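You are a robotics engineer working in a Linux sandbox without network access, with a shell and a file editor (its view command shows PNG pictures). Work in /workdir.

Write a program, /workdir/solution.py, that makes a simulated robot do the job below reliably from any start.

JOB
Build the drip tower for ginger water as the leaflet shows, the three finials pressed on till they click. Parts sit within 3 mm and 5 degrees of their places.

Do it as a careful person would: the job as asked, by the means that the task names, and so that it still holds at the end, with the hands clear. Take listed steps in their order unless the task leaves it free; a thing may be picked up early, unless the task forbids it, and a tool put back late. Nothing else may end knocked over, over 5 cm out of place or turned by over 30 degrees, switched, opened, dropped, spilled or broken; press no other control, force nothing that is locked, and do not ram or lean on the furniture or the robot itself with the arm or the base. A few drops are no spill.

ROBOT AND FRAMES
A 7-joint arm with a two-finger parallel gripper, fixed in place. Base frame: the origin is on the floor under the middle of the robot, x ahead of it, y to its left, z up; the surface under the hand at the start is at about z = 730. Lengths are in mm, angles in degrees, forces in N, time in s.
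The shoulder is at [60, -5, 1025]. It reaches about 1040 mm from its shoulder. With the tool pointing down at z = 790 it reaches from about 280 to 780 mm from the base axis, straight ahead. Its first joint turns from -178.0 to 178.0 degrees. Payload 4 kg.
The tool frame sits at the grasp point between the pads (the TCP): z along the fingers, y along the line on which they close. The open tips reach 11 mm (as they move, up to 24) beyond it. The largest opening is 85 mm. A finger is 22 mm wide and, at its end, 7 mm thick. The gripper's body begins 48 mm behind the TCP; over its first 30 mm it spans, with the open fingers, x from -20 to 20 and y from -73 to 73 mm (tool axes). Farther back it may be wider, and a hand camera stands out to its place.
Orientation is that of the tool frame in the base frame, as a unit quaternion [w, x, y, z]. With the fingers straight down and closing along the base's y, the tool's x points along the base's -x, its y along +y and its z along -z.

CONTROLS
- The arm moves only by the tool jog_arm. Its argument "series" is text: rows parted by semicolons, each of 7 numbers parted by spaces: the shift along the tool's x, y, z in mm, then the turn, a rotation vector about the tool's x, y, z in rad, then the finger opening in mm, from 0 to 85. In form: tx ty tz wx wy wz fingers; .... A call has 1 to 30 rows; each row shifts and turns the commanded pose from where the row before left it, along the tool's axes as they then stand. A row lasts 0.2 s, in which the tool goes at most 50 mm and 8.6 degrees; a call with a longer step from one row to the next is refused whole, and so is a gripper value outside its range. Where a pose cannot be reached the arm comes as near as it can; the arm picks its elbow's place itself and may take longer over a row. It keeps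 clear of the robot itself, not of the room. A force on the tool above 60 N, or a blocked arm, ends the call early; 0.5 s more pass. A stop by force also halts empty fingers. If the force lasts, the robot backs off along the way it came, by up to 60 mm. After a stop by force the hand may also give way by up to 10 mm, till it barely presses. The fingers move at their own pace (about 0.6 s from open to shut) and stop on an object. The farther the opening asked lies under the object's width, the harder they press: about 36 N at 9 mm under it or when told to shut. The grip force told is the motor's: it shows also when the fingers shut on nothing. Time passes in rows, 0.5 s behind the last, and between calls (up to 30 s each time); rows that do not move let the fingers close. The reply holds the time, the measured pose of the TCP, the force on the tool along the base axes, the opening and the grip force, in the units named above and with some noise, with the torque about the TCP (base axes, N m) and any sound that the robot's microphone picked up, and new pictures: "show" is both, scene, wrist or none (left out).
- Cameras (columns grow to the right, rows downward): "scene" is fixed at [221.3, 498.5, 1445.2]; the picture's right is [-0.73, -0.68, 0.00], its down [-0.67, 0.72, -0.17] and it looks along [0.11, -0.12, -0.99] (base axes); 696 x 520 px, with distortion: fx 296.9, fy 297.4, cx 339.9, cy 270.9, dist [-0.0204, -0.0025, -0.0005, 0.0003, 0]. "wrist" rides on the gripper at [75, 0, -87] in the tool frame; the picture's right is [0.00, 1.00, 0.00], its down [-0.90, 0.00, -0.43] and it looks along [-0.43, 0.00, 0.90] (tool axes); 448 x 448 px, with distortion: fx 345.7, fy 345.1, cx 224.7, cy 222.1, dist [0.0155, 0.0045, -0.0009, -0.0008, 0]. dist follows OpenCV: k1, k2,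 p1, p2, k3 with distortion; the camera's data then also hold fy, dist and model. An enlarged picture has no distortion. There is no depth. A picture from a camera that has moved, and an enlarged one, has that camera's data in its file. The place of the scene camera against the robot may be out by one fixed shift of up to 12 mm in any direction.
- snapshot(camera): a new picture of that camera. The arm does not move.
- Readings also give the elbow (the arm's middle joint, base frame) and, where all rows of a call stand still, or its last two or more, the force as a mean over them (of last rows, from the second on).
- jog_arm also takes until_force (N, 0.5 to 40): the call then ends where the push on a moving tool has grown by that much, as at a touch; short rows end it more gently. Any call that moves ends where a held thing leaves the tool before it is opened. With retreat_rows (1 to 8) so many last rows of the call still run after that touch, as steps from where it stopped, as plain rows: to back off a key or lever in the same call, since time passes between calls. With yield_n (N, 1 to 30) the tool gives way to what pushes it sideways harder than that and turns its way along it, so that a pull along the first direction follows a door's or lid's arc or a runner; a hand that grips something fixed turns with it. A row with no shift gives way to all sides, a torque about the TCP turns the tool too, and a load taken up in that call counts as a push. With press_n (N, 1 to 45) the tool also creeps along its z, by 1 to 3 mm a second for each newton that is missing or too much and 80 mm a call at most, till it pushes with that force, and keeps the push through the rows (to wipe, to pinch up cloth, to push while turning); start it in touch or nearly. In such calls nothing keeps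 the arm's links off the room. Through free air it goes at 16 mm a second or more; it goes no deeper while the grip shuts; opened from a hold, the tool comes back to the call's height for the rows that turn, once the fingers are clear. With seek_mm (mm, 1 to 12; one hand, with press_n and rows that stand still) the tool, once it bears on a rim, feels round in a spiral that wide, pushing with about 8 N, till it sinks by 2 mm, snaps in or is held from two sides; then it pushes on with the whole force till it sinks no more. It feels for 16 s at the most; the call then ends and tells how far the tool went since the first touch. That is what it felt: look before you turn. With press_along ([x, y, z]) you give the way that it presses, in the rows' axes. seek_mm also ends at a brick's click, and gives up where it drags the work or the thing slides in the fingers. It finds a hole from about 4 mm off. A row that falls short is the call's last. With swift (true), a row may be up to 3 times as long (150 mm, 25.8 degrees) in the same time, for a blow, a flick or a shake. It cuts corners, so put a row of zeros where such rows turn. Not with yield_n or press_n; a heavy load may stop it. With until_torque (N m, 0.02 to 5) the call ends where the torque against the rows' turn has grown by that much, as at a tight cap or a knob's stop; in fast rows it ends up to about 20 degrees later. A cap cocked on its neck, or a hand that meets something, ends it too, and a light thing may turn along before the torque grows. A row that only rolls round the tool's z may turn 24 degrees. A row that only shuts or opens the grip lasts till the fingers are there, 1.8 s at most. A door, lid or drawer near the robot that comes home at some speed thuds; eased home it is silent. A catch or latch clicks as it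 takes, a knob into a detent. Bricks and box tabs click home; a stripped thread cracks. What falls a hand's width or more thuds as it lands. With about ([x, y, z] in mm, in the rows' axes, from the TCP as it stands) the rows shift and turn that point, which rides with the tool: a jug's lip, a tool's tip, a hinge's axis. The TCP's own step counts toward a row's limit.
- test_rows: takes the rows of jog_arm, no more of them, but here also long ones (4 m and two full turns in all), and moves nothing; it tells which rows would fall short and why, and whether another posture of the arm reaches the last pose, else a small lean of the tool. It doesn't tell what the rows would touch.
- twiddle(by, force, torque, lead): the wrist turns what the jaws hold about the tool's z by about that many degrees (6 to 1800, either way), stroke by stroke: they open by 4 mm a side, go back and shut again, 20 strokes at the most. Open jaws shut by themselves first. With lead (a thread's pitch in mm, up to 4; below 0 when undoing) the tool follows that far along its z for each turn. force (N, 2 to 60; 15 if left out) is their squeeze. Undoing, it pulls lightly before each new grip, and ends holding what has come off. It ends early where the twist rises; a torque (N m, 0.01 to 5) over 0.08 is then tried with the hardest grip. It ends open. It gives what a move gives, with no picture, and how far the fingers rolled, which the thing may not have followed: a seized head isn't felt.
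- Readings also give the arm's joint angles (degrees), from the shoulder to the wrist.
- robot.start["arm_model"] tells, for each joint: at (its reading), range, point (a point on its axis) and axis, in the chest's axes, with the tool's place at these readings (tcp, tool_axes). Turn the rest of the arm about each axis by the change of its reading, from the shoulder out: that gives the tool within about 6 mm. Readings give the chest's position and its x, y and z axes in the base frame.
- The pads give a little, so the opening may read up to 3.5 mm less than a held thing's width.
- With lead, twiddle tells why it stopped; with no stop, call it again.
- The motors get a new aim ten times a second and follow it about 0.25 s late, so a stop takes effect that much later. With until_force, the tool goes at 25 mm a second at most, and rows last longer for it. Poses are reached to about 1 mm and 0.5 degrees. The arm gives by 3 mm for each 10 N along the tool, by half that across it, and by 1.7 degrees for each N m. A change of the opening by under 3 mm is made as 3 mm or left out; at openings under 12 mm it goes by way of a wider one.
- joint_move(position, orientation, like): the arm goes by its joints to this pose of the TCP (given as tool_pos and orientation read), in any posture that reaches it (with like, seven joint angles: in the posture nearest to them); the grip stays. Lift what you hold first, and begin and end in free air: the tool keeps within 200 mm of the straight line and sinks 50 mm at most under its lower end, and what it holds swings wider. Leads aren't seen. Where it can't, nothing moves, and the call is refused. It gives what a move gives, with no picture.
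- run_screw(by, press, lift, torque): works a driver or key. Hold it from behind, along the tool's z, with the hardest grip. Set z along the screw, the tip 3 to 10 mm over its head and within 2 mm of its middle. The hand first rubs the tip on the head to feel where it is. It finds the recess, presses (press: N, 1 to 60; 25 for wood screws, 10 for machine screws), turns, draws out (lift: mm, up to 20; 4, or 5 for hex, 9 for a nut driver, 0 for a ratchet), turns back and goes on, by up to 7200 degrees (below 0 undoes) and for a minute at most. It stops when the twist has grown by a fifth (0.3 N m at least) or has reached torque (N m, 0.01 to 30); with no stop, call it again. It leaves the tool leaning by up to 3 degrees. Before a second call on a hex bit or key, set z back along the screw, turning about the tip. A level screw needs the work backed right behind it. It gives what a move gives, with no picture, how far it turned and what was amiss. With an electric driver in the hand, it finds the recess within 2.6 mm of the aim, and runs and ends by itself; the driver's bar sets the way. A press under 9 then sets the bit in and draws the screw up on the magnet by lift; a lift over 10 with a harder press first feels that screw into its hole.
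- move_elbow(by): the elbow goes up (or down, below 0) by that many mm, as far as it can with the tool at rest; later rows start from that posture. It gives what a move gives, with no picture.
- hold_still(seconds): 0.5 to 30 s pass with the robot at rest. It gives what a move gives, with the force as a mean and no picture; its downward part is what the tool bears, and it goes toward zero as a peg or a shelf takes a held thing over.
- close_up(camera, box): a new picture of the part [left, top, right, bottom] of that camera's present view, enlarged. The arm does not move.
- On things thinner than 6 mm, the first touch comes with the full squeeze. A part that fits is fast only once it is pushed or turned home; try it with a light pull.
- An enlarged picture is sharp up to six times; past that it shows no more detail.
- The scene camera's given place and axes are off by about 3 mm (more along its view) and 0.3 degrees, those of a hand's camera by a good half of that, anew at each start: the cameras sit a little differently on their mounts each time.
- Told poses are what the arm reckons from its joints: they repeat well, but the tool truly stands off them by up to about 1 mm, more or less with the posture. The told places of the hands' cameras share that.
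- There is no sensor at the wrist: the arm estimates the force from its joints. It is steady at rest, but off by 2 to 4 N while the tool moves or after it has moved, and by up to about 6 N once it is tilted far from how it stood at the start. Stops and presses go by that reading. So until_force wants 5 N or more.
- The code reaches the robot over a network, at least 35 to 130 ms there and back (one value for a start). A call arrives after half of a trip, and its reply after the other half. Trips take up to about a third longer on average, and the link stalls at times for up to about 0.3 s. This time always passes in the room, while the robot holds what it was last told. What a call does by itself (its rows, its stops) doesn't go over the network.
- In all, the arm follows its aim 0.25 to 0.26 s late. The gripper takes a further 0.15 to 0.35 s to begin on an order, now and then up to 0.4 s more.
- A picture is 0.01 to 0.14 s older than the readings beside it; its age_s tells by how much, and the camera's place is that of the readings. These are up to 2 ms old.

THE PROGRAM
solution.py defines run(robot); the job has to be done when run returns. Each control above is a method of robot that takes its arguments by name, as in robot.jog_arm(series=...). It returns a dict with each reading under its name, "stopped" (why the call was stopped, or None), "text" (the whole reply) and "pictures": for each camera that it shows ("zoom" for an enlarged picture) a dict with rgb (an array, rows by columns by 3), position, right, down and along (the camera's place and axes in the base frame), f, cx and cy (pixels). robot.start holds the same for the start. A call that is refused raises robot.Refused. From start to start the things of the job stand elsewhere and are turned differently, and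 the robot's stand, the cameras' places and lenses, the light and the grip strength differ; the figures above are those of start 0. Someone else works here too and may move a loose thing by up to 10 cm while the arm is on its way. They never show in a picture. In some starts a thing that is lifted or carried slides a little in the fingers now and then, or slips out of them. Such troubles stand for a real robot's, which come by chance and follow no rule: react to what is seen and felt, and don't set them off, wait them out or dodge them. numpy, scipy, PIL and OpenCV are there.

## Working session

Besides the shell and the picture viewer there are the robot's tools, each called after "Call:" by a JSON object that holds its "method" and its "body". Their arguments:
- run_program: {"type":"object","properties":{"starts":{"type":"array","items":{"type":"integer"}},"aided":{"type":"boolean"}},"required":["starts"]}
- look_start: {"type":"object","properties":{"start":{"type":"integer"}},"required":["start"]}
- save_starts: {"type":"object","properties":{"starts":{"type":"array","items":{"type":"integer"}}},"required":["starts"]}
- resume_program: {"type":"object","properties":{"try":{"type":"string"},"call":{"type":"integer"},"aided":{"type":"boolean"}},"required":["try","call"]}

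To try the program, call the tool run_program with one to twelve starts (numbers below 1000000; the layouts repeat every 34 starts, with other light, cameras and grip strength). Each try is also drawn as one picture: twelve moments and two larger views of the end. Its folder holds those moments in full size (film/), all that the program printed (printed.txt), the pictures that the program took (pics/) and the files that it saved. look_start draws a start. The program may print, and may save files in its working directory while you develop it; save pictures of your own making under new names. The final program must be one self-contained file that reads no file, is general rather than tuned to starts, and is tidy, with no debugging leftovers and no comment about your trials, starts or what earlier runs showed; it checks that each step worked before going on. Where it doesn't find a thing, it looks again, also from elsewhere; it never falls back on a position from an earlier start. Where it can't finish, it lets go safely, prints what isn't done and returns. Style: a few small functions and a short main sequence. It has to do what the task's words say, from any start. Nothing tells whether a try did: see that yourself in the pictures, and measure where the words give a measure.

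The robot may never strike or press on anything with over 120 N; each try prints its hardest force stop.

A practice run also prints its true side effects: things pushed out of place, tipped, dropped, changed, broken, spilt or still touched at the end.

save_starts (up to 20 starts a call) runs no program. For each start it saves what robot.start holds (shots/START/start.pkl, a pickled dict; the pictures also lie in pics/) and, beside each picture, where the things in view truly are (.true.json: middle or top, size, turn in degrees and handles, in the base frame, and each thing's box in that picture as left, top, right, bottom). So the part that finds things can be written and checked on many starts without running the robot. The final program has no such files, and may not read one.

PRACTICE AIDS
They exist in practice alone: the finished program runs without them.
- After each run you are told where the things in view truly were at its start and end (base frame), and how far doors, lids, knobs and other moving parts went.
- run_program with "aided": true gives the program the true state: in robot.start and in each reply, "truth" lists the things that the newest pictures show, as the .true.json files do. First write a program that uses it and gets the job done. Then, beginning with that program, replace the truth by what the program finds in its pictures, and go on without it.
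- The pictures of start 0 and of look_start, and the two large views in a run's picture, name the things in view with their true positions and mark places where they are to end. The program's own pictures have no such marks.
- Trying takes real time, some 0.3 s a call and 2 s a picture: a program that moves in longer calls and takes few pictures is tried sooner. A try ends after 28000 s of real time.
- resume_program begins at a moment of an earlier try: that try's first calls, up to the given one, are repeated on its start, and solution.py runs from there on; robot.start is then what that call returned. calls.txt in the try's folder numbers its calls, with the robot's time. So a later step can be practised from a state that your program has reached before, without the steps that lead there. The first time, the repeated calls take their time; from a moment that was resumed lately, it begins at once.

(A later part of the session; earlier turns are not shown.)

```bash
cd /workdir && cat src/a_shapes.py src/b_vision.py
```

```text
"""Builds the drip tower: finds the parts with the hand camera and sets them together in the leaflet's order.

Lengths are in mm. A pose is a 4 x 4 matrix; a part's z runs up its axis from its lowest point.
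"""
from collections import Counter
from functools import lru_cache
from itertools import islice

import cv2
import numpy as np
from scipy.ndimage import distance_transform_edt, maximum_filter
from scipy.optimize import least_squares
from scipy.spatial import ConvexHull
from scipy.spatial.transform import Rotation

TABLE = 730.0
UP = np.array([0.0, 0.0, 1.0])


class Trouble(Exception):
    """A step that did not work."""


class Lost(Trouble):
    """A step that did not work, after which the table has to be looked over again."""


LOG = open("log.txt", "w")  # DEV
np.set_printoptions(precision=1, suppress=True, linewidth=200)  # DEV
def log(*a): print(*a, file=LOG, flush=True)  # DEV


# ---------------------------------------------------------------- poses

def pose(at=(0, 0, 0), turn=np.eye(3)):
    result = np.eye(4)
    result[:3, :3], result[:3, 3] = turn, at
    return result


def spin(axes, *degrees):
    return pose(turn=Rotation.from_euler(axes, degrees[0] if len(axes) == 1 else degrees, degrees=True).as_matrix())


def carry(by, points):
    return np.asarray(points, float) @ by[:3, :3].T + by[:3, 3]


def inverse(of):
    return pose(-of[:3, :3].T @ of[:3, 3], of[:3, :3].T)


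def shifted(of, by):
    return pose(of[:3, 3] + by, of[:3, :3])


def twist(six):
    return pose(six[:3], Rotation.from_rotvec(six[3:]).as_matrix())


def unit(vectors):
    return vectors / (np.linalg.norm(vectors, axis=-1, keepdims=True) + 1e-9)


def bearing(vector):
    return np.degrees(np.arctan2(vector[1], vector[0]))


def slant(of):
    return np.degrees(np.arccos(np.clip(of[2, 2], -1, 1)))


def circle(radius, height, spacing=1.5):
    """Points on a level circle, and its outward directions there."""
    angles = np.linspace(0, 2 * np.pi, max(16, int(2 * np.pi * radius / spacing)), endpoint=False)
    out = np.c_[np.cos(angles), np.sin(angles), 0 * angles]
    return out * radius + height * UP, out


# ---------------------------------------------------------------- shapes

class Round:
    """A turned part. Its profile of (radius, height) runs from the foot outwards, up and back to the axis.

    rim is the circle that shows best from above; grips are heights for the finger tips, the best first.
    """
    CELL, MARGIN = 0.25, 30

    def __init__(self, name, colour, profile, rim, grips=()):
        self.name, self.colour, self.rim, self.grips = name, colour, rim, grips
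        self.profile = np.array(profile, float)
        self.radius, self.height = self.profile.max(0)
        self.middle = UP * self.height / 2
        self.reach = np.hypot(self.radius, self.height / 2)
        self.normals = unit(np.diff(self.profile, axis=0)[:, ::-1] * [1, -1])
        size = (np.array([self.height + 2 * self.MARGIN, self.radius + self.MARGIN]) / self.CELL).astype(int)
        corners = np.round((self.profile + [0, self.MARGIN]) / self.CELL).astype(np.int32)
        solid = cv2.fillPoly(np.zeros(size, np.uint8), [corners], 1)
        self.field = (distance_transform_edt(1 - solid) - distance_transform_edt(solid)) * self.CELL

    def distance(self, points):
        cells = np.stack([points[..., 2] + self.MARGIN, np.hypot(points[..., 0], points[..., 1])], -1) / self.CELL
        kept = np.clip(cells, 0, np.array(self.field.shape) - 1)
        index = (kept + 0.49).astype(int)
        return self.field[index[..., 0], index[..., 1]] + np.linalg.norm(cells - kept, axis=-1) * self.CELL

    def edges(self, eye):
        """Points and directions of the creases and outlines that face the eye."""
        points, directions = [], []
        for (radius, height), before, after in zip(self.profile[1:-1], self.normals[:-1], self.normals[1:]):
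            ring, out = circle(radius, height)
            sight = eye - ring
            first, second = (((n[0] * out + n[1] * UP) * sight).sum(1) > 0 for n in (before, after))
            shown = (first != second) | ((before @ after < 0.87) & (first | (self.colour == "glass")))
            points.append(ring[shown])
            directions.append(np.cross(UP, out[shown]))
        for start, end, (across, upward) in zip(self.profile[:-1], self.profile[1:], self.normals):
            cosine = (across * start[0] - upward * (eye[2] - start[1])) / (across * np.hypot(*eye[:2]) + 1e-9)
            length = np.linalg.norm(end - start)
            if across > 0.1 and abs(cosine) < 0.97 and length > 1.5:
                line = start + np.outer((np.arange(int(length / 1.5)) + 0.5) / int(length / 1.5), end - start)
                for angle in np.arctan2(eye[1], eye[0]) + np.arccos(cosine) * np.array([1, -1]):
                    plane = np.array([[np.cos(angle), np.sin(angle), 0], UP])
                    points.append(line @ plane)
                    directions.append(np.tile((end - start) @ plane / length, (len(line), 1)))
        return np.vstack(points), np.vstack(directions)

    def skin(self, eye):
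        """Points that face the eye and show the part's colour."""
        points = [np.zeros((0, 3))]
        for start, end, (across, upward) in zip(self.profile[:-1], self.profile[1:], self.normals):
            count = int(np.linalg.norm(end - start) / 4) + 1
            for radius, height in start + np.outer((np.arange(count) + 0.5) / count, end - start):
                if radius > min(self.radius * 0.85, self.radius - 7 * (self.radius < 23)) and across > -0.1:
                    ring, out = circle(radius, height, 6)
                    points.append(ring[((across * out + upward * UP) * unit(eye - ring)).sum(1) > 0.4])
        return np.vstack(points)

    def hull(self):
        """Points all over the outside."""
        heights = np.linspace(0, self.height, int(self.height / 10) + 2)
        return np.vstack([circle(self.width_at(height) / 2, height, 12)[0] for height in heights])

    def width_at(self, height):
        row = self.field[int((height + self.MARGIN) / self.CELL)]
        return 2 * self.CELL * np.flatnonzero(row <= 0.3).max()

    def lying(self):
        """The poses in which it can lie on its side on the table, its middle over the origin."""
        outline = np.vstack([self.profile, self.profile * [-1, 1]])
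        hull, poses = ConvexHull(outline), []
        for ends, (across, upward, offset) in zip(outline[hull.simplices], hull.equations):
            if across > 0.5 and np.linalg.norm(ends[0] - ends[1]) > max(9, self.height / 6):
                turn = spin("y", np.degrees(np.arctan2(across, -upward)))
                poses.append(shifted(turn, (TABLE - offset) * UP - carry(turn, self.middle) * [1, 1, 0]))
        return poses


class Plate:
    """A flat part with round corners; holes are (x, y, radius, chamfer), the large one first."""

    def __init__(self, name, colour, size, holes=(), corner=12):
        self.name, self.colour, self.holes = name, colour, holes
        self.size, self.height = np.array(size, float), size[2]
        self.middle = UP * self.height / 2
        self.reach = self.radius = np.linalg.norm(self.size) / 2 - 4
        ring, out = circle(corner, self.height)
        points, outs = [ring + np.sign(out) * (self.size / 2 - corner)], [out]
        for out in np.array([[1, 0, 0], [0, 1, 0], [-1, 0, 0], [0, -1, 0]]):
            along = np.cross(UP, out)
            half = abs(along) @ self.size / 2 - corner - 1
            points.append(out * self.size / 2 + np.outer(np.arange(-half, half, 2.5), along) + self.height * UP)
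            outs.append(np.tile(out, (len(points[-1]), 1)))
        self.outline, self.out = np.vstack(points), np.vstack(outs)

    def distance(self, points):
        beyond = abs(points - self.middle) - self.size / 2
        result = np.linalg.norm(np.maximum(beyond, 0), axis=-1) + np.minimum(beyond.max(-1), 0)
        for x, y, radius, _ in self.holes[:1]:
            inside = np.maximum(radius - np.hypot(points[..., 0] - x, points[..., 1] - y), 0)
            result = np.where(inside > 0, np.hypot(inside, np.maximum(result, 0)), result)
        return result

    def edges(self, eye):
        facing = (self.out * unit(eye - self.outline)).sum(1) > 0.1
        points, outs = [self.outline, self.outline[facing] - self.height * UP], [self.out, self.out[facing]]
        for x, y, radius, chamfer in self.holes:
            for ring, out in (circle(radius, self.height - chamfer, 1), circle(radius + chamfer, self.height, 2)):
                points.append(ring + [x, y, 0])
                outs.append(out)
        return np.vstack(points), np.cross(UP, np.vstack(outs))

    def skin(self, eye):
        grid = np.stack(np.meshgrid(*(np.linspace(4 - half, half - 4, 9) for half in self.size[:2] / 2), self.height), -1)
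        points = grid.reshape(-1, 3)
        for x, y, radius, _ in self.holes:
            points = points[np.hypot(points[:, 0] - x, points[:, 1] - y) > radius + 4]
        return points

    def hull(self):
        return np.vstack([self.outline[::5], self.outline[::5] - self.height * UP])


def basket(name, colour, top):
    return Round(name, colour, [(0, 0), (21.5, 0), (22.5, 1), (22.5, 6), (26.6, 6), (26.6, top - 0.6), (26, top), (24.3, top),
                                (23.1, top - 1.2), (23.1, top - 8), (0, top - 8)], rim=(26.5, top), grips=(top - 16, top - 12))


AXIS = np.array([0.0, -15.0, 0.0])
POST_PLACES = [AXIS + carry(spin("z", angle), [60, 0, 0]) for angle in (90, 210, 330)]
POST_HOLES = [(x, y, 5.45, 1.1) for x, y, _ in POST_PLACES]

BASE = Plate("base", "neutral", (156, 140, 22), [(0, -15, 29.8, 1.2)] + POST_HOLES)
DECK = Plate("deck", "wood", (132, 118, 12), [(0, -15, 18, 1.2)] + POST_HOLES)
RACK = Plate("rack", "neutral", (215, 137, 34), corner=5)
LEAFLET = Plate("leaflet", "neutral", (440, 310, 6))
CARAFE = Round("carafe", "glass", [(0, 0), (28.8, 0), (28.8, 45), (26.7, 62), (25, 62), (26.8, 45), (26.8, 4), (0, 4)],
               rim=(26.4, 62), grips=(28, 36))
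PALE_POST = Round("pale post", "wood", [(0, 0), (4, 0), (5, 1), (5, 14), (9, 14), (9, 99), (5, 99), (5, 122), (4, 123), (0, 123)],
                  rim=(9, 99), grips=(70, 82, 55))
DARK_POST = Round("dark post", "wood", [(0, 0), (9, 0), (9, 120), (5, 120), (5, 143), (4, 144), (0, 144)],
                  rim=(9, 120), grips=(91, 103, 76))
FUNNEL = Round("funnel", "neutral", [(0, 0), (4, 0), (17.4, 18), (17.4, 28), (26.6, 28), (26.6, 55.4), (26, 56), (24.3, 56),
                                     (23.1, 54.8), (23.1, 32), (0, 32)], rim=(26.5, 56), grips=(35, 42))
FILTER = Round("filter disc", "neutral", [(0, 0), (22, 0), (22, 2.5), (6.3, 2.5), (6.3, 16), (5.3, 17), (0, 17)],
               rim=(22, 2.5), grips=(10,))
GINGER = basket("ginger basket", "magenta", 34)
CUMIN = basket("cumin basket", "green", 26)
LEMON = basket("lemon peel basket", "gold", 26)
FINIAL = Round("finial", "gold", [(0, 0), (10.3, 0), (10.3, 15), (7.5, 19.5), (4, 21.4), (0, 22)], rim=(10.3, 15), grips=(4, 7))
VALVE = Round("valve", "gold", [(0, 0), (2.5, 0), (17.4, 18.5), (17.4, 28), (20.3, 28), (20.3, 47.4), (19.7, 48), (11.6, 48),
                                (10.3, 46.7), (10.3, 34), (0, 34)], rim=(20.2, 48), grips=(32, 37))
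TANK = Round("tank", "glass", [(0, 0), (9.7, 0), (9.7, 12), (23, 12), (28.7, 18), (28.7, 74), (25.7, 74), (25.7, 18), (0, 18)],
             rim=(28.7, 74), grips=(44, 54))
LID = Round("lid", "wood", [(0, 0), (24, 0), (25, 1), (25, 6), (29, 6), (29, 12), (8, 12), (10.7, 25), (8, 28), (0, 28)],
            rim=(29, 12), grips=(16, 19))
RING = Round("ring", "neutral", [(0, 0), (29, 0), (29, 18), (11.5, 18), (10.3, 16.8), (10.3, 1), (0, 1)], rim=(29, 18))

# The leaflet's steps: the part, the place of its foot in the base's frame, and how far it slides into or onto its seat.
STEPS = [(CARAFE, AXIS + 18 * UP, 4),
         *[(PALE_POST, place + 8 * UP, 14) for place in POST_PLACES],
         (DECK, 107 * UP, 24),
         (FUNNEL, AXIS + 91 * UP, 28),
         (FILTER, AXIS + 123 * UP, 24),
         (GINGER, AXIS + 141 * UP, 6),
         (CUMIN, AXIS + 169 * UP, 6),
         (LEMON, AXIS + 189 * UP, 6),
         *[(DARK_POST, place + 119 * UP, 12) for place in POST_PLACES],
         (DECK, 239 * UP, 24),
         *[(FINIAL, place + 251 * UP, 12) for place in POST_PLACES],
         (VALVE, AXIS + 223 * UP, 28),
         (TANK, AXIS + 259 * UP, 12),
         (LID, AXIS + 327 * UP, 6)]
STOCK = Counter([BASE, RACK, RING] + [shape for shape, _, _ in STEPS])
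RACK_PLACES = [(side * x, y, 0) for side in (1, -1) for x in (-83.5, -33.5, 16.5) for y in (-31, 31)]
NESTS = {  # how high over the table a part stands in a holder
    (RACK, PALE_POST): 20, (RACK, DARK_POST): 12, (RACK, FUNNEL): 6, (RACK, VALVE): 6, (RING, TANK): 1}


class Thing:
    """A shape at a pose."""

    def __init__(self, shape, at):
        self.shape, self.pose = shape, at

    @property
    def middle(self):
        return carry(self.pose, self.shape.middle)

    def moved(self, by):
        return Thing(self.shape, by @ self.pose)

    def distance(self, points):
        return self.shape.distance(carry(inverse(self.pose), points))

    def covers(self, point, margin):
        """Whether the point lies in the thing's bulk, or over or under it."""
        heights = np.linspace(TABLE, TABLE + 150, 31)
        local = carry(inverse(self.pose), np.c_[np.tile(point[:2], (31, 1)), heights]) - self.shape.middle
        if isinstance(self.shape, Plate):
            return (abs(local) < self.shape.size / 2 + [margin, margin, 3]).all(1).any()
        return ((np.hypot(*local.T[:2]) < self.shape.radius + margin) & (abs(local[:, 2]) < self.shape.height / 2 + 3)).any()


# ---------------------------------------------------------------- pictures

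NEUTRAL = np.array([0.18, -0.14])  # log of red / green and of blue / green of a grey thing, less the table's
HUES = {"table": (142, 40, 0.11), "gold": (-84, 19, 0.25), "wood": (-56, 19, 0.2), "magenta": (20, 40, 0.3), "green": (-140, 35, 0.3)}


def chroma_of(log_rgb):
    return log_rgb[..., [0, 2]] - log_rgb[..., [1]]


def table_chroma(pictures):
    """The table's colour in this light: it is the bluest large thing in view."""
    pixels = np.log(np.vstack([cv2.blur(p["rgb"], (3, 3))[::4, ::4].reshape(-1, 3) for p in pictures]) + 10.0)
    pixels = pixels[pixels[:, 1] > np.log(70)]
    blueness = pixels[:, 2] - pixels[:, 0]
    return np.median(chroma_of(pixels[blueness > np.percentile(blueness, 88) - 0.15]), axis=0)


def sample(image, pixels):
    flat = pixels.reshape(-1, 2).astype(np.float32)
    padded = np.pad(flat, ((0, 512 - len(flat) % 512), (0, 0))).reshape(-1, 512, 2)
    values = cv2.remap(image, padded, None, cv2.INTER_LINEAR)
    return values.reshape(-1, *image.shape[2:])[:len(flat)].reshape(*pixels.shape[:-1], *image.shape[2:])


class View:
    """A picture freed of distortion, with its camera's pose and the pixels that the fingers leave free."""

    def __init__(self, picture, tint, correction, fingers):
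        self.lens = np.array([[picture["f"], 0, picture["cx"]], [0, picture.get("fy", picture["f"]), picture["cy"]], [0, 0, 1]])
        rgb = picture["rgb"].astype(np.float32)
        if "dist" in picture:
            maps = cv2.initUndistortRectifyMap(self.lens, np.array(picture["dist"]), None, self.lens, rgb.shape[1::-1], cv2.CV_32F)
            rgb = np.maximum(cv2.remap(rgb, *maps, cv2.INTER_CUBIC, borderMode=cv2.BORDER_REPLICATE), 0)
        self.rgb, self.tint, self.cache = rgb, tint, {}
        axes = Rotation.from_matrix(np.c_[picture["right"], picture["down"], picture["along"]]).as_matrix()
        self.told = pose(picture["position"], axes)
        self.camera = self.told @ correction
        self.free = np.pad(np.ones(np.array(rgb.shape[:2]) - 8, np.float32), 4)
        for corners in fingers:
            cv2.fillConvexPoly(self.free, cv2.convexHull(np.clip(self.project(corners), -5000, 5000).astype(np.int32)), 0)

    @property
    def eye(self):
        return self.camera[:3, 3]

    def project(self, points):
        seen = carry(inverse(self.camera), points) @ self.lens.T
        return seen[..., :2] / np.maximum(seen[..., 2:], 5)

    def pixel_size(self, point):
        return max(carry(inverse(self.camera), point)[2], 20) / self.lens[0, 0]

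    def blurred(self, blur):
        return np.log(cv2.GaussianBlur(self.rgb, (0, 0), blur) + 10)

    def gradients(self, blur):
        """The colour's slopes along columns and rows, in units of the picture's grain."""
        if ("slope", blur) not in self.cache:
            image = np.sqrt(cv2.GaussianBlur(self.rgb, (0, 0), blur) + 25)
            slopes = [cv2.Sobel(image, cv2.CV_32F, *order) for order in ((1, 0), (0, 1))]
            grain = np.percentile(np.sqrt((slopes[0] ** 2 + slopes[1] ** 2).sum(2))[self.rgb.max(2) > 50], 35) + 0.02
            self.cache["slope", blur] = [slope / grain for slope in slopes]
        return self.cache["slope", blur]

    def edge_ways(self, blur):
        """Cosine and sine of twice each pixel's edge angle, fading where there is no edge."""
        if ("way", blur) not in self.cache:
            x, y = self.gradients(blur)
            xx, yy, xy = (x * x).sum(2), (y * y).sum(2), (x * y).sum(2)
            self.cache["way", blur] = np.dstack([xx - yy, 2 * xy]) * (self.free / (xx + yy + 9))[..., None]
        return self.cache["way", blur]

    def colour(self, name):
        """How much each pixel is of this colour, from 0 to 1."""
        if name not in self.cache:
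            image = self.blurred(0.7)
            u, v = np.moveaxis(chroma_of(image) - self.tint - NEUTRAL, -1, 0)
            if name == "neutral":
                match = np.clip((0.13 - np.hypot(u, v)) / 0.05, 0, 1) * (image[..., 1] > np.log(45))
            elif name == "glass":
                match = np.clip((0.32 - np.hypot(u + 0.08, v - 0.05)) / 0.1, 0, 1)
            else:
                hue, spread, least = HUES[name]
                off = abs((np.degrees(np.arctan2(v, u)) - hue + 180) % 360 - 180)
                match = np.clip((spread - off) / 6 + 0.5, 0, 1) * np.clip(np.hypot(u, v) / least * 2 - 1, 0, 1)
            self.cache[name] = (match * self.free).astype(np.float32)
        return self.cache[name]


# ---------------------------------------------------------------- fitting shapes to pictures

RAY_STEPS = np.geomspace(2, 260, 50)


def in_sight(view, points, blockers):
    shown = sample(view.free, view.project(points)) > 0.99
    ways = unit(view.eye - points)
    for thing in blockers:
        near = shown & (np.linalg.norm(np.cross(thing.middle - points, ways), axis=1) < thing.shape.reach + 5)
        if thing.shape.colour != "glass" and near.any():
            shown[near] = thing.distance(points[near, None] + ways[near, None] * RAY_STEPS[:, None]).min(1) > -0.5
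    return shown


def outline(view, things, others=()):
    """The visible edge points of the things, and the edges' directions there."""
    edges = [(thing.pose, *thing.shape.edges(carry(inverse(thing.pose), view.eye))) for thing in things]
    points = np.vstack([carry(at, points) for at, points, _ in edges])
    directions = np.vstack([directions @ at[:3, :3].T for at, _, directions in edges])
    shown = in_sight(view, points, {*things, *others})
    return points[shown], directions[shown]


def across_edges(view, points, directions):
    pixels = view.project(points)
    return pixels, unit(view.project(points + 0.2 * directions) - pixels)[:, ::-1] * [1, -1]


def nearest_edges(view, pixels, normals, reach):
    """For each pixel, the offset along its normal to the likeliest edge within reach, and that edge's weight."""
    steps = np.linspace(-1, 1, 2 * int(min(reach * 2.5 + 2, 30)) + 1) * (reach * 2.5 + 1)
    spots = pixels[:, None] + normals[:, None] * steps[:, None]
    x, y = (sample(slope, spots) for slope in view.gradients(0.9))
    nx, ny = normals[:, :1, None], normals[:, 1:, None]
    over, along = ((x * nx + y * ny) ** 2).sum(2), ((x * ny - y * nx) ** 2).sum(2)
    before, peak, after = np.sqrt(over[:, :-2]), np.sqrt(over[:, 1:-1]), np.sqrt(over[:, 2:])
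    offsets = steps[1:-1] + (steps[1] - steps[0]) * (after - before) / (2 * np.maximum(2 * peak - before - after, 1e-6))
    clearness = np.maximum((over - 2 * along) / (over + 6), 0)[:, 1:-1] * (peak > before) * (peak >= after)
    weights = clearness * np.exp(-0.5 * (offsets / reach) ** 2)
    rows, best = np.arange(len(pixels)), (weights * peak ** 0.4).argmax(1)
    return np.where(weights[rows, best] > 0, offsets[rows, best], 0), weights[rows, best]


def refine(views, things, freedom, others=(), axes=np.eye(3), reach=2.0):
    """Draws the things' edges onto the pictures', all as one. freedom: how far they may shift and turn along the axes.

    Returns the move that does it and the share of the edges that the pictures then bear out.
    """
    scale = np.r_[freedom[:3], np.radians(freedom[3:])]
    pivot, change, support = pose(things[0].middle, axes), np.zeros(6), 0.0
    others = [thing for thing in others if thing not in things]

    def move(by):
        return pivot @ twist(by * scale) @ inverse(pivot)

    for step, narrowing in enumerate((1, 1, 0.6, 0.4, 0.25, 0.15, 0.1, 0.1)):
        if step in (0, 3):
            drawn = move(change)
            outlines = [(view, *outline(view, [thing.moved(drawn) for thing in things], others)) for view in views]
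        since, *nudged = (move(change + 0.01 * row) @ inverse(drawn) for row in np.eye(7, 6, -1))
        matrix, vector, found = np.eye(6), -change, []
        for view, points, directions in outlines:
            if len(points) >= 8:
                size = view.pixel_size(things[0].middle)
                spread = max(reach * narrowing / size, 0.35 / size, 0.9)
                pixels, normals = across_edges(view, carry(since, points), directions @ since[:3, :3].T)
                offsets, weights = nearest_edges(view, pixels, normals, spread)
                slopes = np.stack([((view.project(carry(by, points)) - pixels) * normals).sum(1) / 0.01 for by in nudged])
                weighted = slopes * weights / (2 * spread) ** 2
                matrix, vector, found = matrix + weighted @ slopes.T, vector + weighted @ offsets, found + list(weights)
        change, support = change + np.linalg.solve(matrix, vector), sum(found) / max(len(found), 30)
    return move(change), support


def slide(views, things, span, others=(), axes=np.eye(3)[:2]):
    """Tries the things at every shift within span along two axes; returns the best move and how well the edges agree there."""
    step = max(0.6, span / 25, 1.1 * min(view.pixel_size(things[0].middle) for view in views))
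    line = np.arange(-int(span / step), int(span / step) + 1) * step
    shifts = np.stack(np.meshgrid(line, line), -1).reshape(-1, 2) @ axes
    total, count = np.zeros(len(shifts)), 0
    for view in views:
        points, directions = outline(view, things, others)
        points, directions = (values[::len(points) // 150 + 1] for values in (points, directions))
        if len(points):
            x, y = across_edges(view, points, directions)[1].T
            blur = 1.0 if view.pixel_size(things[0].middle) > 0.33 else 2.0
            ways = sample(view.edge_ways(blur), view.project(points[:, None] + shifts))
            total, count = total + np.einsum("psc,cp->s", ways, [x * x - y * y, 2 * x * y]), count + len(points)
    return pose(shifts[total.argmax()]), total.max() / max(count, 30)


def colour_share(views, thing, others=()):
    shares = []
    for view in views:
        points = carry(thing.pose, thing.shape.skin(carry(inverse(thing.pose), view.eye)))
        shares += list(sample(view.colour(thing.shape.colour), view.project(points))[in_sight(view, points, {thing, *others})])
    return np.mean(shares) if shares else 0.0
```

```bash
cd /workdir && cat src/c_find.py src/d_hand.py
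```

```text
# ---------------------------------------------------------------- finding things

class Chart:
    """A level grid on which the pictures are laid over one another."""

    def __init__(self, views, middle, span, cell=2.0):
        line = np.arange(-span, span + 1, cell)
        self.views, self.cell = views, cell
        self.places = np.stack(np.meshgrid(middle[0] + line, middle[1] + line, 0), -1)[:, :, 0]

    def laid(self, height, layer):
        """The mean over the pictures of a layer, as it shows at this height."""
        total, count = 0, 0
        for view in self.views:
            plane = view.lens @ inverse(view.camera)[:3] @ np.c_[np.eye(4, 2) * self.cell, [*self.places[0, 0, :2], height, 1]]
            values, free = (cv2.warpPerspective(image, plane, self.places.shape[1::-1], flags=cv2.INTER_LINEAR | cv2.WARP_INVERSE_MAP)
                            for image in (layer(view), view.free))
            total, count = total + np.atleast_3d(values), count + free
        return np.squeeze(total / np.maximum(count, 1)[..., None])

    def colour(self, name, height):
        return self.laid(height, lambda view: view.colour(name))

    def round_mean(self, image, inner, outer, weight=np.ones_like):
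        line = np.arange(-int(outer / self.cell), int(outer / self.cell) + 1) * self.cell
        x, y = np.meshgrid(line, line)
        band = np.clip(np.minimum(np.hypot(x, y) - inner, outer - np.hypot(x, y)) / self.cell, 0, 1)
        return cv2.filter2D(image, -1, band * weight(2 * np.arctan2(y, x)) / band.sum())

    def peaks(self, score):
        rows, columns = np.nonzero((score == maximum_filter(score, 9)) & (score > 0.1))
        return self.places[rows, columns][np.argsort(-score[rows, columns])]

    def rims(self, shape):
        """Where a circle like the shape's rim shows in its colour, the likeliest place first."""
        radius, height = shape.rim

        def ways(view):
            turn = np.radians(2 * bearing(view.camera[:, 0]))
            return view.edge_ways(1.0) @ np.float32([[np.cos(turn), np.sin(turn)], [np.sin(turn), -np.cos(turn)]])

        edges, band = self.laid(TABLE + height + 2, ways), (radius - self.cell, radius + self.cell)
        score = self.round_mean(edges[..., 0], *band, np.cos) + self.round_mean(edges[..., 1], *band, np.sin)
        return self.peaks(score * self.round_mean(maximum_filter(self.colour(shape.colour, TABLE + height), 3), *band))

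    def blobs(self, shape):
        """Where a patch of the shape's size and colour shows against the table, the likeliest place first."""
        height, size = TABLE + shape.radius * 0.8, min(shape.radius, shape.height / 2)
        colour = self.colour(shape.colour, height) * (1 - 0.7 * self.colour("table", height))
        return self.peaks(self.round_mean(colour, -2, size) - self.round_mean(colour, 1.4 * size + 4, 2 * size + 8))

    def matches(self, image, pattern, span, yaws):
        """The level poses at which a pattern of weights, given as a function of x and y, fits the image best."""
        line = np.arange(-int(span / self.cell), int(span / self.cell) + 1) * self.cell
        grid = np.stack(np.meshgrid(line, line, 0), -1)[:, :, 0]
        scores = np.stack([cv2.filter2D(image, -1, pattern(*np.moveaxis(carry(spin("z", -yaw), grid), -1, 0)[:2])) for yaw in yaws])
        for spot in self.peaks(scores.max(0)):
            column, row, _ = np.round((spot - self.places[0, 0]) / self.cell).astype(int)
            yield pose(spot + TABLE * UP) @ spin("z", yaws[scores[:, row, column].argmax()])

    def boxes(self, shape):
        def pattern(x, y):
            beyond = np.maximum(abs(x) - shape.size[0] / 2, abs(y) - shape.size[1] / 2)
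            inner, outer = (beyond < 0) * (0.25 + (beyond > -10)), (beyond > 0) & (beyond < 10)
            return inner / inner.sum() - outer / outer.sum()

        return self.matches(self.colour(shape.colour, TABLE + shape.height), pattern, shape.reach + 20, range(0, 180, 3))

    def leaflet(self):
        """The leaflet leans back from a long straight foot that has table before it and at both ends."""
        def pattern(x, y):
            around = (abs(x) < 250) & (abs(y) < 30) & ((y < 0) | (abs(x) > 215))
            sheet = (abs(x) < 205) & (y > 0) & (y < 60)
            return around * (1 + 4 * (y > 0)) / around.sum() - sheet / sheet.sum()

        foot = next(self.matches(2 * self.colour("table", TABLE) - 1, pattern, 260, range(-130, 50, 2)))
        return Thing(LEAFLET, foot @ spin("x", 60) @ pose([0, LEAFLET.size[1] / 2, -LEAFLET.height]))

    def table_outline(self):
        table = cv2.erode(np.uint8(self.colour("table", TABLE) > 0.6), np.ones((3, 3)))
        _, labels, stats, _ = cv2.connectedComponentsWithStats(table)
        return cv2.convexHull(np.float32(self.places[labels == 1 + stats[1:, -1].argmax()][:, :2]))


def best_views(views, point, count=4):
    """The sharpest pictures of a point."""
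    showing = [view for view in views if sample(view.free, view.project(point + 12 * np.eye(3))).min() > 0.99]
    showing.sort(key=lambda view: view.pixel_size(point))
    return [view for view in showing[:count] if view.pixel_size(point) < 2 * showing[0].pixel_size(point)]


def freedom_of(thing):
    """How far from a first guess a thing at rest may be, along and about the base axes."""
    if thing.shape is DECK:
        return [4, 4, 4, 4, 4, 4]
    if isinstance(thing.shape, Plate):
        return [4, 4, 0.01, 0.01, 0.01, 3]
    return [3, 3, 0.01, 0.01, 0.01, 0.01] if slant(thing.pose) < 15 else [3, 3, 0.7, 1.5, 1.5, 8]


def likeness(views, thing, known):
    """How well the pictures bear out the thing's edges and colour, from 0 to 1."""
    edges = np.mean([refine([view], [thing], [0.3, 0.3, 0.01, 0.01, 0.01, 0.01], known, reach=1)[1] for view in views])
    return edges * min(1, 0.1 + 1.3 * colour_share(views, thing, known))


def best_fit(views, guesses, span, known):
    """The best of several guesses at one thing, drawn onto the pictures, after its likeness."""
    views = best_views(views, guesses[0].middle)
    if not views:
        return 0.0, guesses[0]
    move, _, thing = max(((*slide(views, [guess], span, known), guess) for guess in guesses), key=lambda entry: entry[1])
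    thing = thing.moved(move)
    for reach in (4, 2):
        thing = thing.moved(refine(views, [thing], freedom_of(thing), known, reach=reach)[0])
    return likeness(views, thing, known), thing


def overlap(thing, other):
    """Whether two things would take up the same room."""
    if (thing.shape, other.shape) in NESTS or (other.shape, thing.shape) in NESTS:
        return False
    return thing.covers(other.middle, other.shape.radius * 0.2) or other.covers(thing.middle, thing.shape.radius * 0.2)


def standing_at(shape, spot, known):
    """The shape upright at a spot, on the table or in its holder."""
    lifts = [NESTS[thing.shape, shape] for thing in known if (thing.shape, shape) in NESTS and thing.covers(spot, 0)]
    return Thing(shape, pose([*spot[:2], TABLE + max(lifts, default=0)]))


def standing_guesses(chart, shape, known):
    """Yields the guesses at one thing after the other, each with the span over which to slide them."""
    if isinstance(shape, Plate):
        lifts, turns = ((0, 11), range(0, 360, 90)) if shape is DECK else ((0,), (0, 180))
        for at in chart.boxes(shape):
            yield [Thing(shape, shifted(at, lift * UP) @ spin("z", turn)) for turn in turns for lift in lifts], 8
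    elif shape in (PALE_POST, DARK_POST):
        for rack in (thing for thing in known if thing.shape is RACK):
            for spot in carry(rack.pose, RACK_PLACES):
                yield [standing_at(shape, spot, known)], 7
    if isinstance(shape, Round):
        for spot in chart.rims(shape):
            yield [standing_at(shape, spot, known)], 4


def lying_guesses(chart, shape, known):
    for spot in chart.blobs(shape) if isinstance(shape, Round) else ():
        yield [Thing(shape, pose(spot) @ spin("z", yaw) @ rest) for rest in shape.lying() for yaw in range(0, 360, 15)], 14


def likeliest(fits, known, least, spare=0):
    """Those of the fits, best first, that have room and are still missing from the stock."""
    chosen = []
    for score, thing in sorted(fits, key=lambda fit: -fit[0]):
        present = known + [thing for _, thing in chosen]
        missing = STOCK[thing.shape] + spare - sum(other.shape is thing.shape for other in present)
        if score > least and missing > 0 and not any(overlap(thing, other) for other in present):
            chosen.append((score, thing))
    return chosen


# ---------------------------------------------------------------- the shape and reach of the arm

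SHOULDER = np.array([60.0, 0.0, 1025.0])
UPPER_ARM, FOREARM, HAND = 420.8, 314.4, 309.4


def tip_reach(opening):
    """How far the finger tips stand beyond the tool's point at this opening."""
    return np.sqrt(57.0 ** 2 - (opening / 2 - 6.5) ** 2) - 33.0


def finger_blocks(opening):
    """The fingers as outlines of (y, z) in the tool's frame, each with half its width: pad, then links."""
    half, tip = opening / 2, tip_reach(opening)
    pad = [(half, tip), (half + 7, tip), (half + 7, tip - 5), (half + 13, tip - 8), (half + 13, tip - 38), (half, tip - 38)]
    links = [(half, tip - 38), (half + 28, tip - 43), (58 + 0.4 * half, -72), (42, -92), (6, -60)]
    return [(np.array(corners) * [side, 1], wide) for corners, wide in ((pad, 11), (links, 19)) for side in (1, -1)]


def prism(corners, wide, spacing):
    """Points on an outline of (y, z) that is drawn out along x to both sides."""
    sides = zip(corners, np.roll(corners, -1, 0))
    around = np.vstack([np.linspace(a, b, int(np.linalg.norm(b - a) / spacing) + 1, endpoint=False) for a, b in sides])
    return np.vstack([np.c_[np.full(len(around), x), around] for x in np.linspace(-wide, wide, int(2 * wide / spacing) + 2)])


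def block(front, back, wide, low, high):
    corners = np.array([(wide, low), (wide, high), (-wide, high), (-wide, low)], float)
    return prism(corners, abs(front - back) / 2, 12) + [(front + back) / 2, 0, 0]


HAND_BODY = np.vstack([block(30, -30, 42, -48, -100), block(97, 60, 22, -82, -116), block(-38, -58, 19, -85, -120),
                       block(78, 30, 46, -136, -170), *(circle(42, z, 15)[0] for z in range(-100, -260, -20))])


@lru_cache(maxsize=None)
def hand_points(opening):
    return np.vstack([prism(corners, wide, 6 if wide < 15 else 11) for corners, wide in finger_blocks(opening)] + [HAND_BODY])


def joints_for(tool):
    """The joint angles that reach this pose with the elbow up, or None."""
    wrist = tool[:3, 3] - HAND * tool[:3, 2] - SHOULDER
    span = np.linalg.norm(wrist)
    if not 290 < span < 724:
        return None
    swing = np.arctan2(wrist[1], wrist[0])
    lift = np.arccos(wrist[2] / span) - np.arccos((UPPER_ARM ** 2 + span ** 2 - FOREARM ** 2) / (2 * UPPER_ARM * span))
    bend = np.pi - np.arccos((UPPER_ARM ** 2 + FOREARM ** 2 - span ** 2) / (2 * UPPER_ARM * FOREARM))
    rest = Rotation.from_euler("ZY", [swing, lift + bend]).as_matrix().T @ tool[:3, :3] * [-1, -1, 1]
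    angles = np.degrees([swing, lift, 0, bend, -np.arctan2(rest[1, 2], rest[0, 2]), np.arccos(np.clip(rest[2, 2], -1, 1)),
                         -np.arctan2(rest[2, 1], -rest[2, 0])])
    return angles if 12 < angles[5] < 113 and abs(angles[4]) < 120 and abs(angles[6]) < 160 else None


def tool_for(angles):
    """The tool's pose at these joint angles, and points along the forearm."""
    swing, lift, _, bend, turn, nod, roll = angles
    elbow = pose(SHOULDER) @ spin("ZY", swing, lift) @ pose(UPPER_ARM * UP) @ spin("y", bend)
    tool = elbow @ pose(FOREARM * UP) @ spin("ZYZ", -turn, nod, 180 - roll) @ pose(HAND * UP)
    return tool, carry(elbow, np.outer(np.linspace(0, FOREARM, 9), UP))


def gap(points, things):
    """The least distance of the points from the things and from the table, as far as it is under 40."""
    least, low, high = min(points[:, 2].min() - TABLE + 2, 40), points.min(0), points.max(0)
    for thing in things:
        middle, reach = thing.middle, thing.shape.reach + 45
        if (middle > low - reach).all() and (middle < high + reach).all():
            near = points[(abs(points - middle) < reach).all(1)]
            least = min(least, thing.distance(near).min(initial=least))
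    return least


def clearance(tools, points, things):
    """The least room for the forearm and for points that ride with the tool, over these poses; below 0 out of reach."""
    postures = [joints_for(tool) for tool in tools]
    if any(angles is None for angles in postures):
        return -50
    forearm = np.vstack([tool_for(angles)[1] for angles in postures[::2]])
    room = min((thing.distance(forearm).min() - 65 for thing in things if thing.middle[2] > 850), default=40)
    return min(room, gap(np.vstack([carry(tool, points) for tool in tools]), things))


# ---------------------------------------------------------------- planning grips and ways

class Hold:
    """A way to hold a part: the tool's pose in the part's frame, the width between the pads, and how awkward it is."""

    def __init__(self, shape, tips, heading, lean, width, cost):
        self.tool = pose(tips + 5 * UP) @ spin("ZY", heading, 180 - lean) @ pose((5 - tip_reach(width)) * UP)
        self.shape, self.width, self.cost = shape, round(width), cost + (lean / 22) ** 2
        self.opening = self.width + (4 if shape is FILTER else 12)


def holds_for(shape):
    """A deck is pinched between its large hole and an edge, a turned part across its axis."""
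    holds = []
    if shape is DECK:
        for heading, side, cost in ((0, 74, 0), (90, 66, 0.3), (270, 66, 0.3), (180, 44, 0.8)):
            for lean in range(-24, 25, 6):
                chord, low = np.sqrt(18 ** 2 - (11 / np.cos(np.radians(lean))) ** 2), 1.5 + 10 * np.sin(np.radians(abs(lean)))
                tips = AXIS + carry(spin("z", heading), [0, (side + chord) / 2, low])
                holds += [Hold(shape, tips, heading + flip, lean, side - chord, cost + (lean / 15) ** 2) for flip in (0, 180)]
    else:
        for rank, height in enumerate(shape.grips):
            width = max(shape.width_at(level) for level in np.arange(height, min(height + 15, shape.height)))
            holds += [Hold(shape, height * UP, 0, lean, width, 0.4 * rank + 0.2 * (lean > 0)) for lean in range(-64, 65, 8)]
    return sorted(holds, key=lambda hold: hold.cost)


def column(tool, height):
    return [shifted(tool, rise * UP) for rise in np.linspace(0, 1, 7) ** 1.5 * height]


def best_tool(hold, part, things, rise, avoid=()):
    """The best tool pose for this hold on a part, with room to come and go from straight above, after its cost."""
    options = []
    for turn in (0,) if part.shape is DECK else range(0, 360, 15):
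        tool = part.pose @ spin("z", turn) @ hold.tool
        angles = joints_for(tool)
        if angles is not None and angles[1] > -10 and abs(tool[2, 1]) < 0.25:
            cost = ((180 - slant(tool)) / 30) ** 2 + (angles[6] / 130) ** 2 + max(0, 35 - angles[3]) / 10 + 3 * abs(tool[2, 1])
            options.append((cost + sum(4 * max(0, tool[:3, 1] @ other[:3, 1]) ** 4 for other in avoid), tool))
    best = np.inf, None
    for cost, tool in sorted(options, key=lambda option: option[0]):
        if cost < best[0]:
            room = min(clearance(column(tool, rise), hand_points(hold.opening), things + [part]),
                       clearance([tool], hand_points(hold.width), things))
            if room > (-1.3 if part.shape is FILTER else 1.5) and cost + max(0, 5 - room) < best[0]:
                best = cost + max(0, 5 - room), tool
    return best


def raised(tool, height):
    """Poses from this one straight up to a height, drawn in towards the shoulder where they would be out of reach."""
    way = [tool]
    while way[-1][2, 3] < height:
        inward = unit((SHOULDER - way[-1][:3, 3]) * [1, 1, 0])
        steps = (shifted(way[-1], 20 * UP + pull * inward) for pull in range(0, 60, 5))
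        way.append(next((step for step in steps if joints_for(step) is not None), None))
        if way[-1] is None:
            return way[:-1]
    return way


def way_between(start, goal, points, things):
    """The lowest clear way: up, across by the joints, and down."""
    ways = []
    for height in range(880, 1240, 40):
        up, down = raised(start, height), raised(goal, height)[::-1]
        ends = [joints_for(up[-1]), joints_for(down[0])]
        if ends[0] is not None and ends[1] is not None:
            count = int(max(abs(ends[1] - ends[0]).max() / 6, np.linalg.norm(up[-1][:3, 3] - down[0][:3, 3]) / 25)) + 2
            across = [tool_for(angles)[0] for angles in np.linspace(*ends, count)]
            ways.append((min(clearance(across, points, things) - 30, clearance(up + down, points, things) - 1), up, across, down))
            if ways[-1][0] >= 0:
                break
    room, *way = max(ways, key=lambda entry: entry[0], default=(-50,))
    if room < -20:
        raise Trouble("there is no clear way for the hand")
    return way
```

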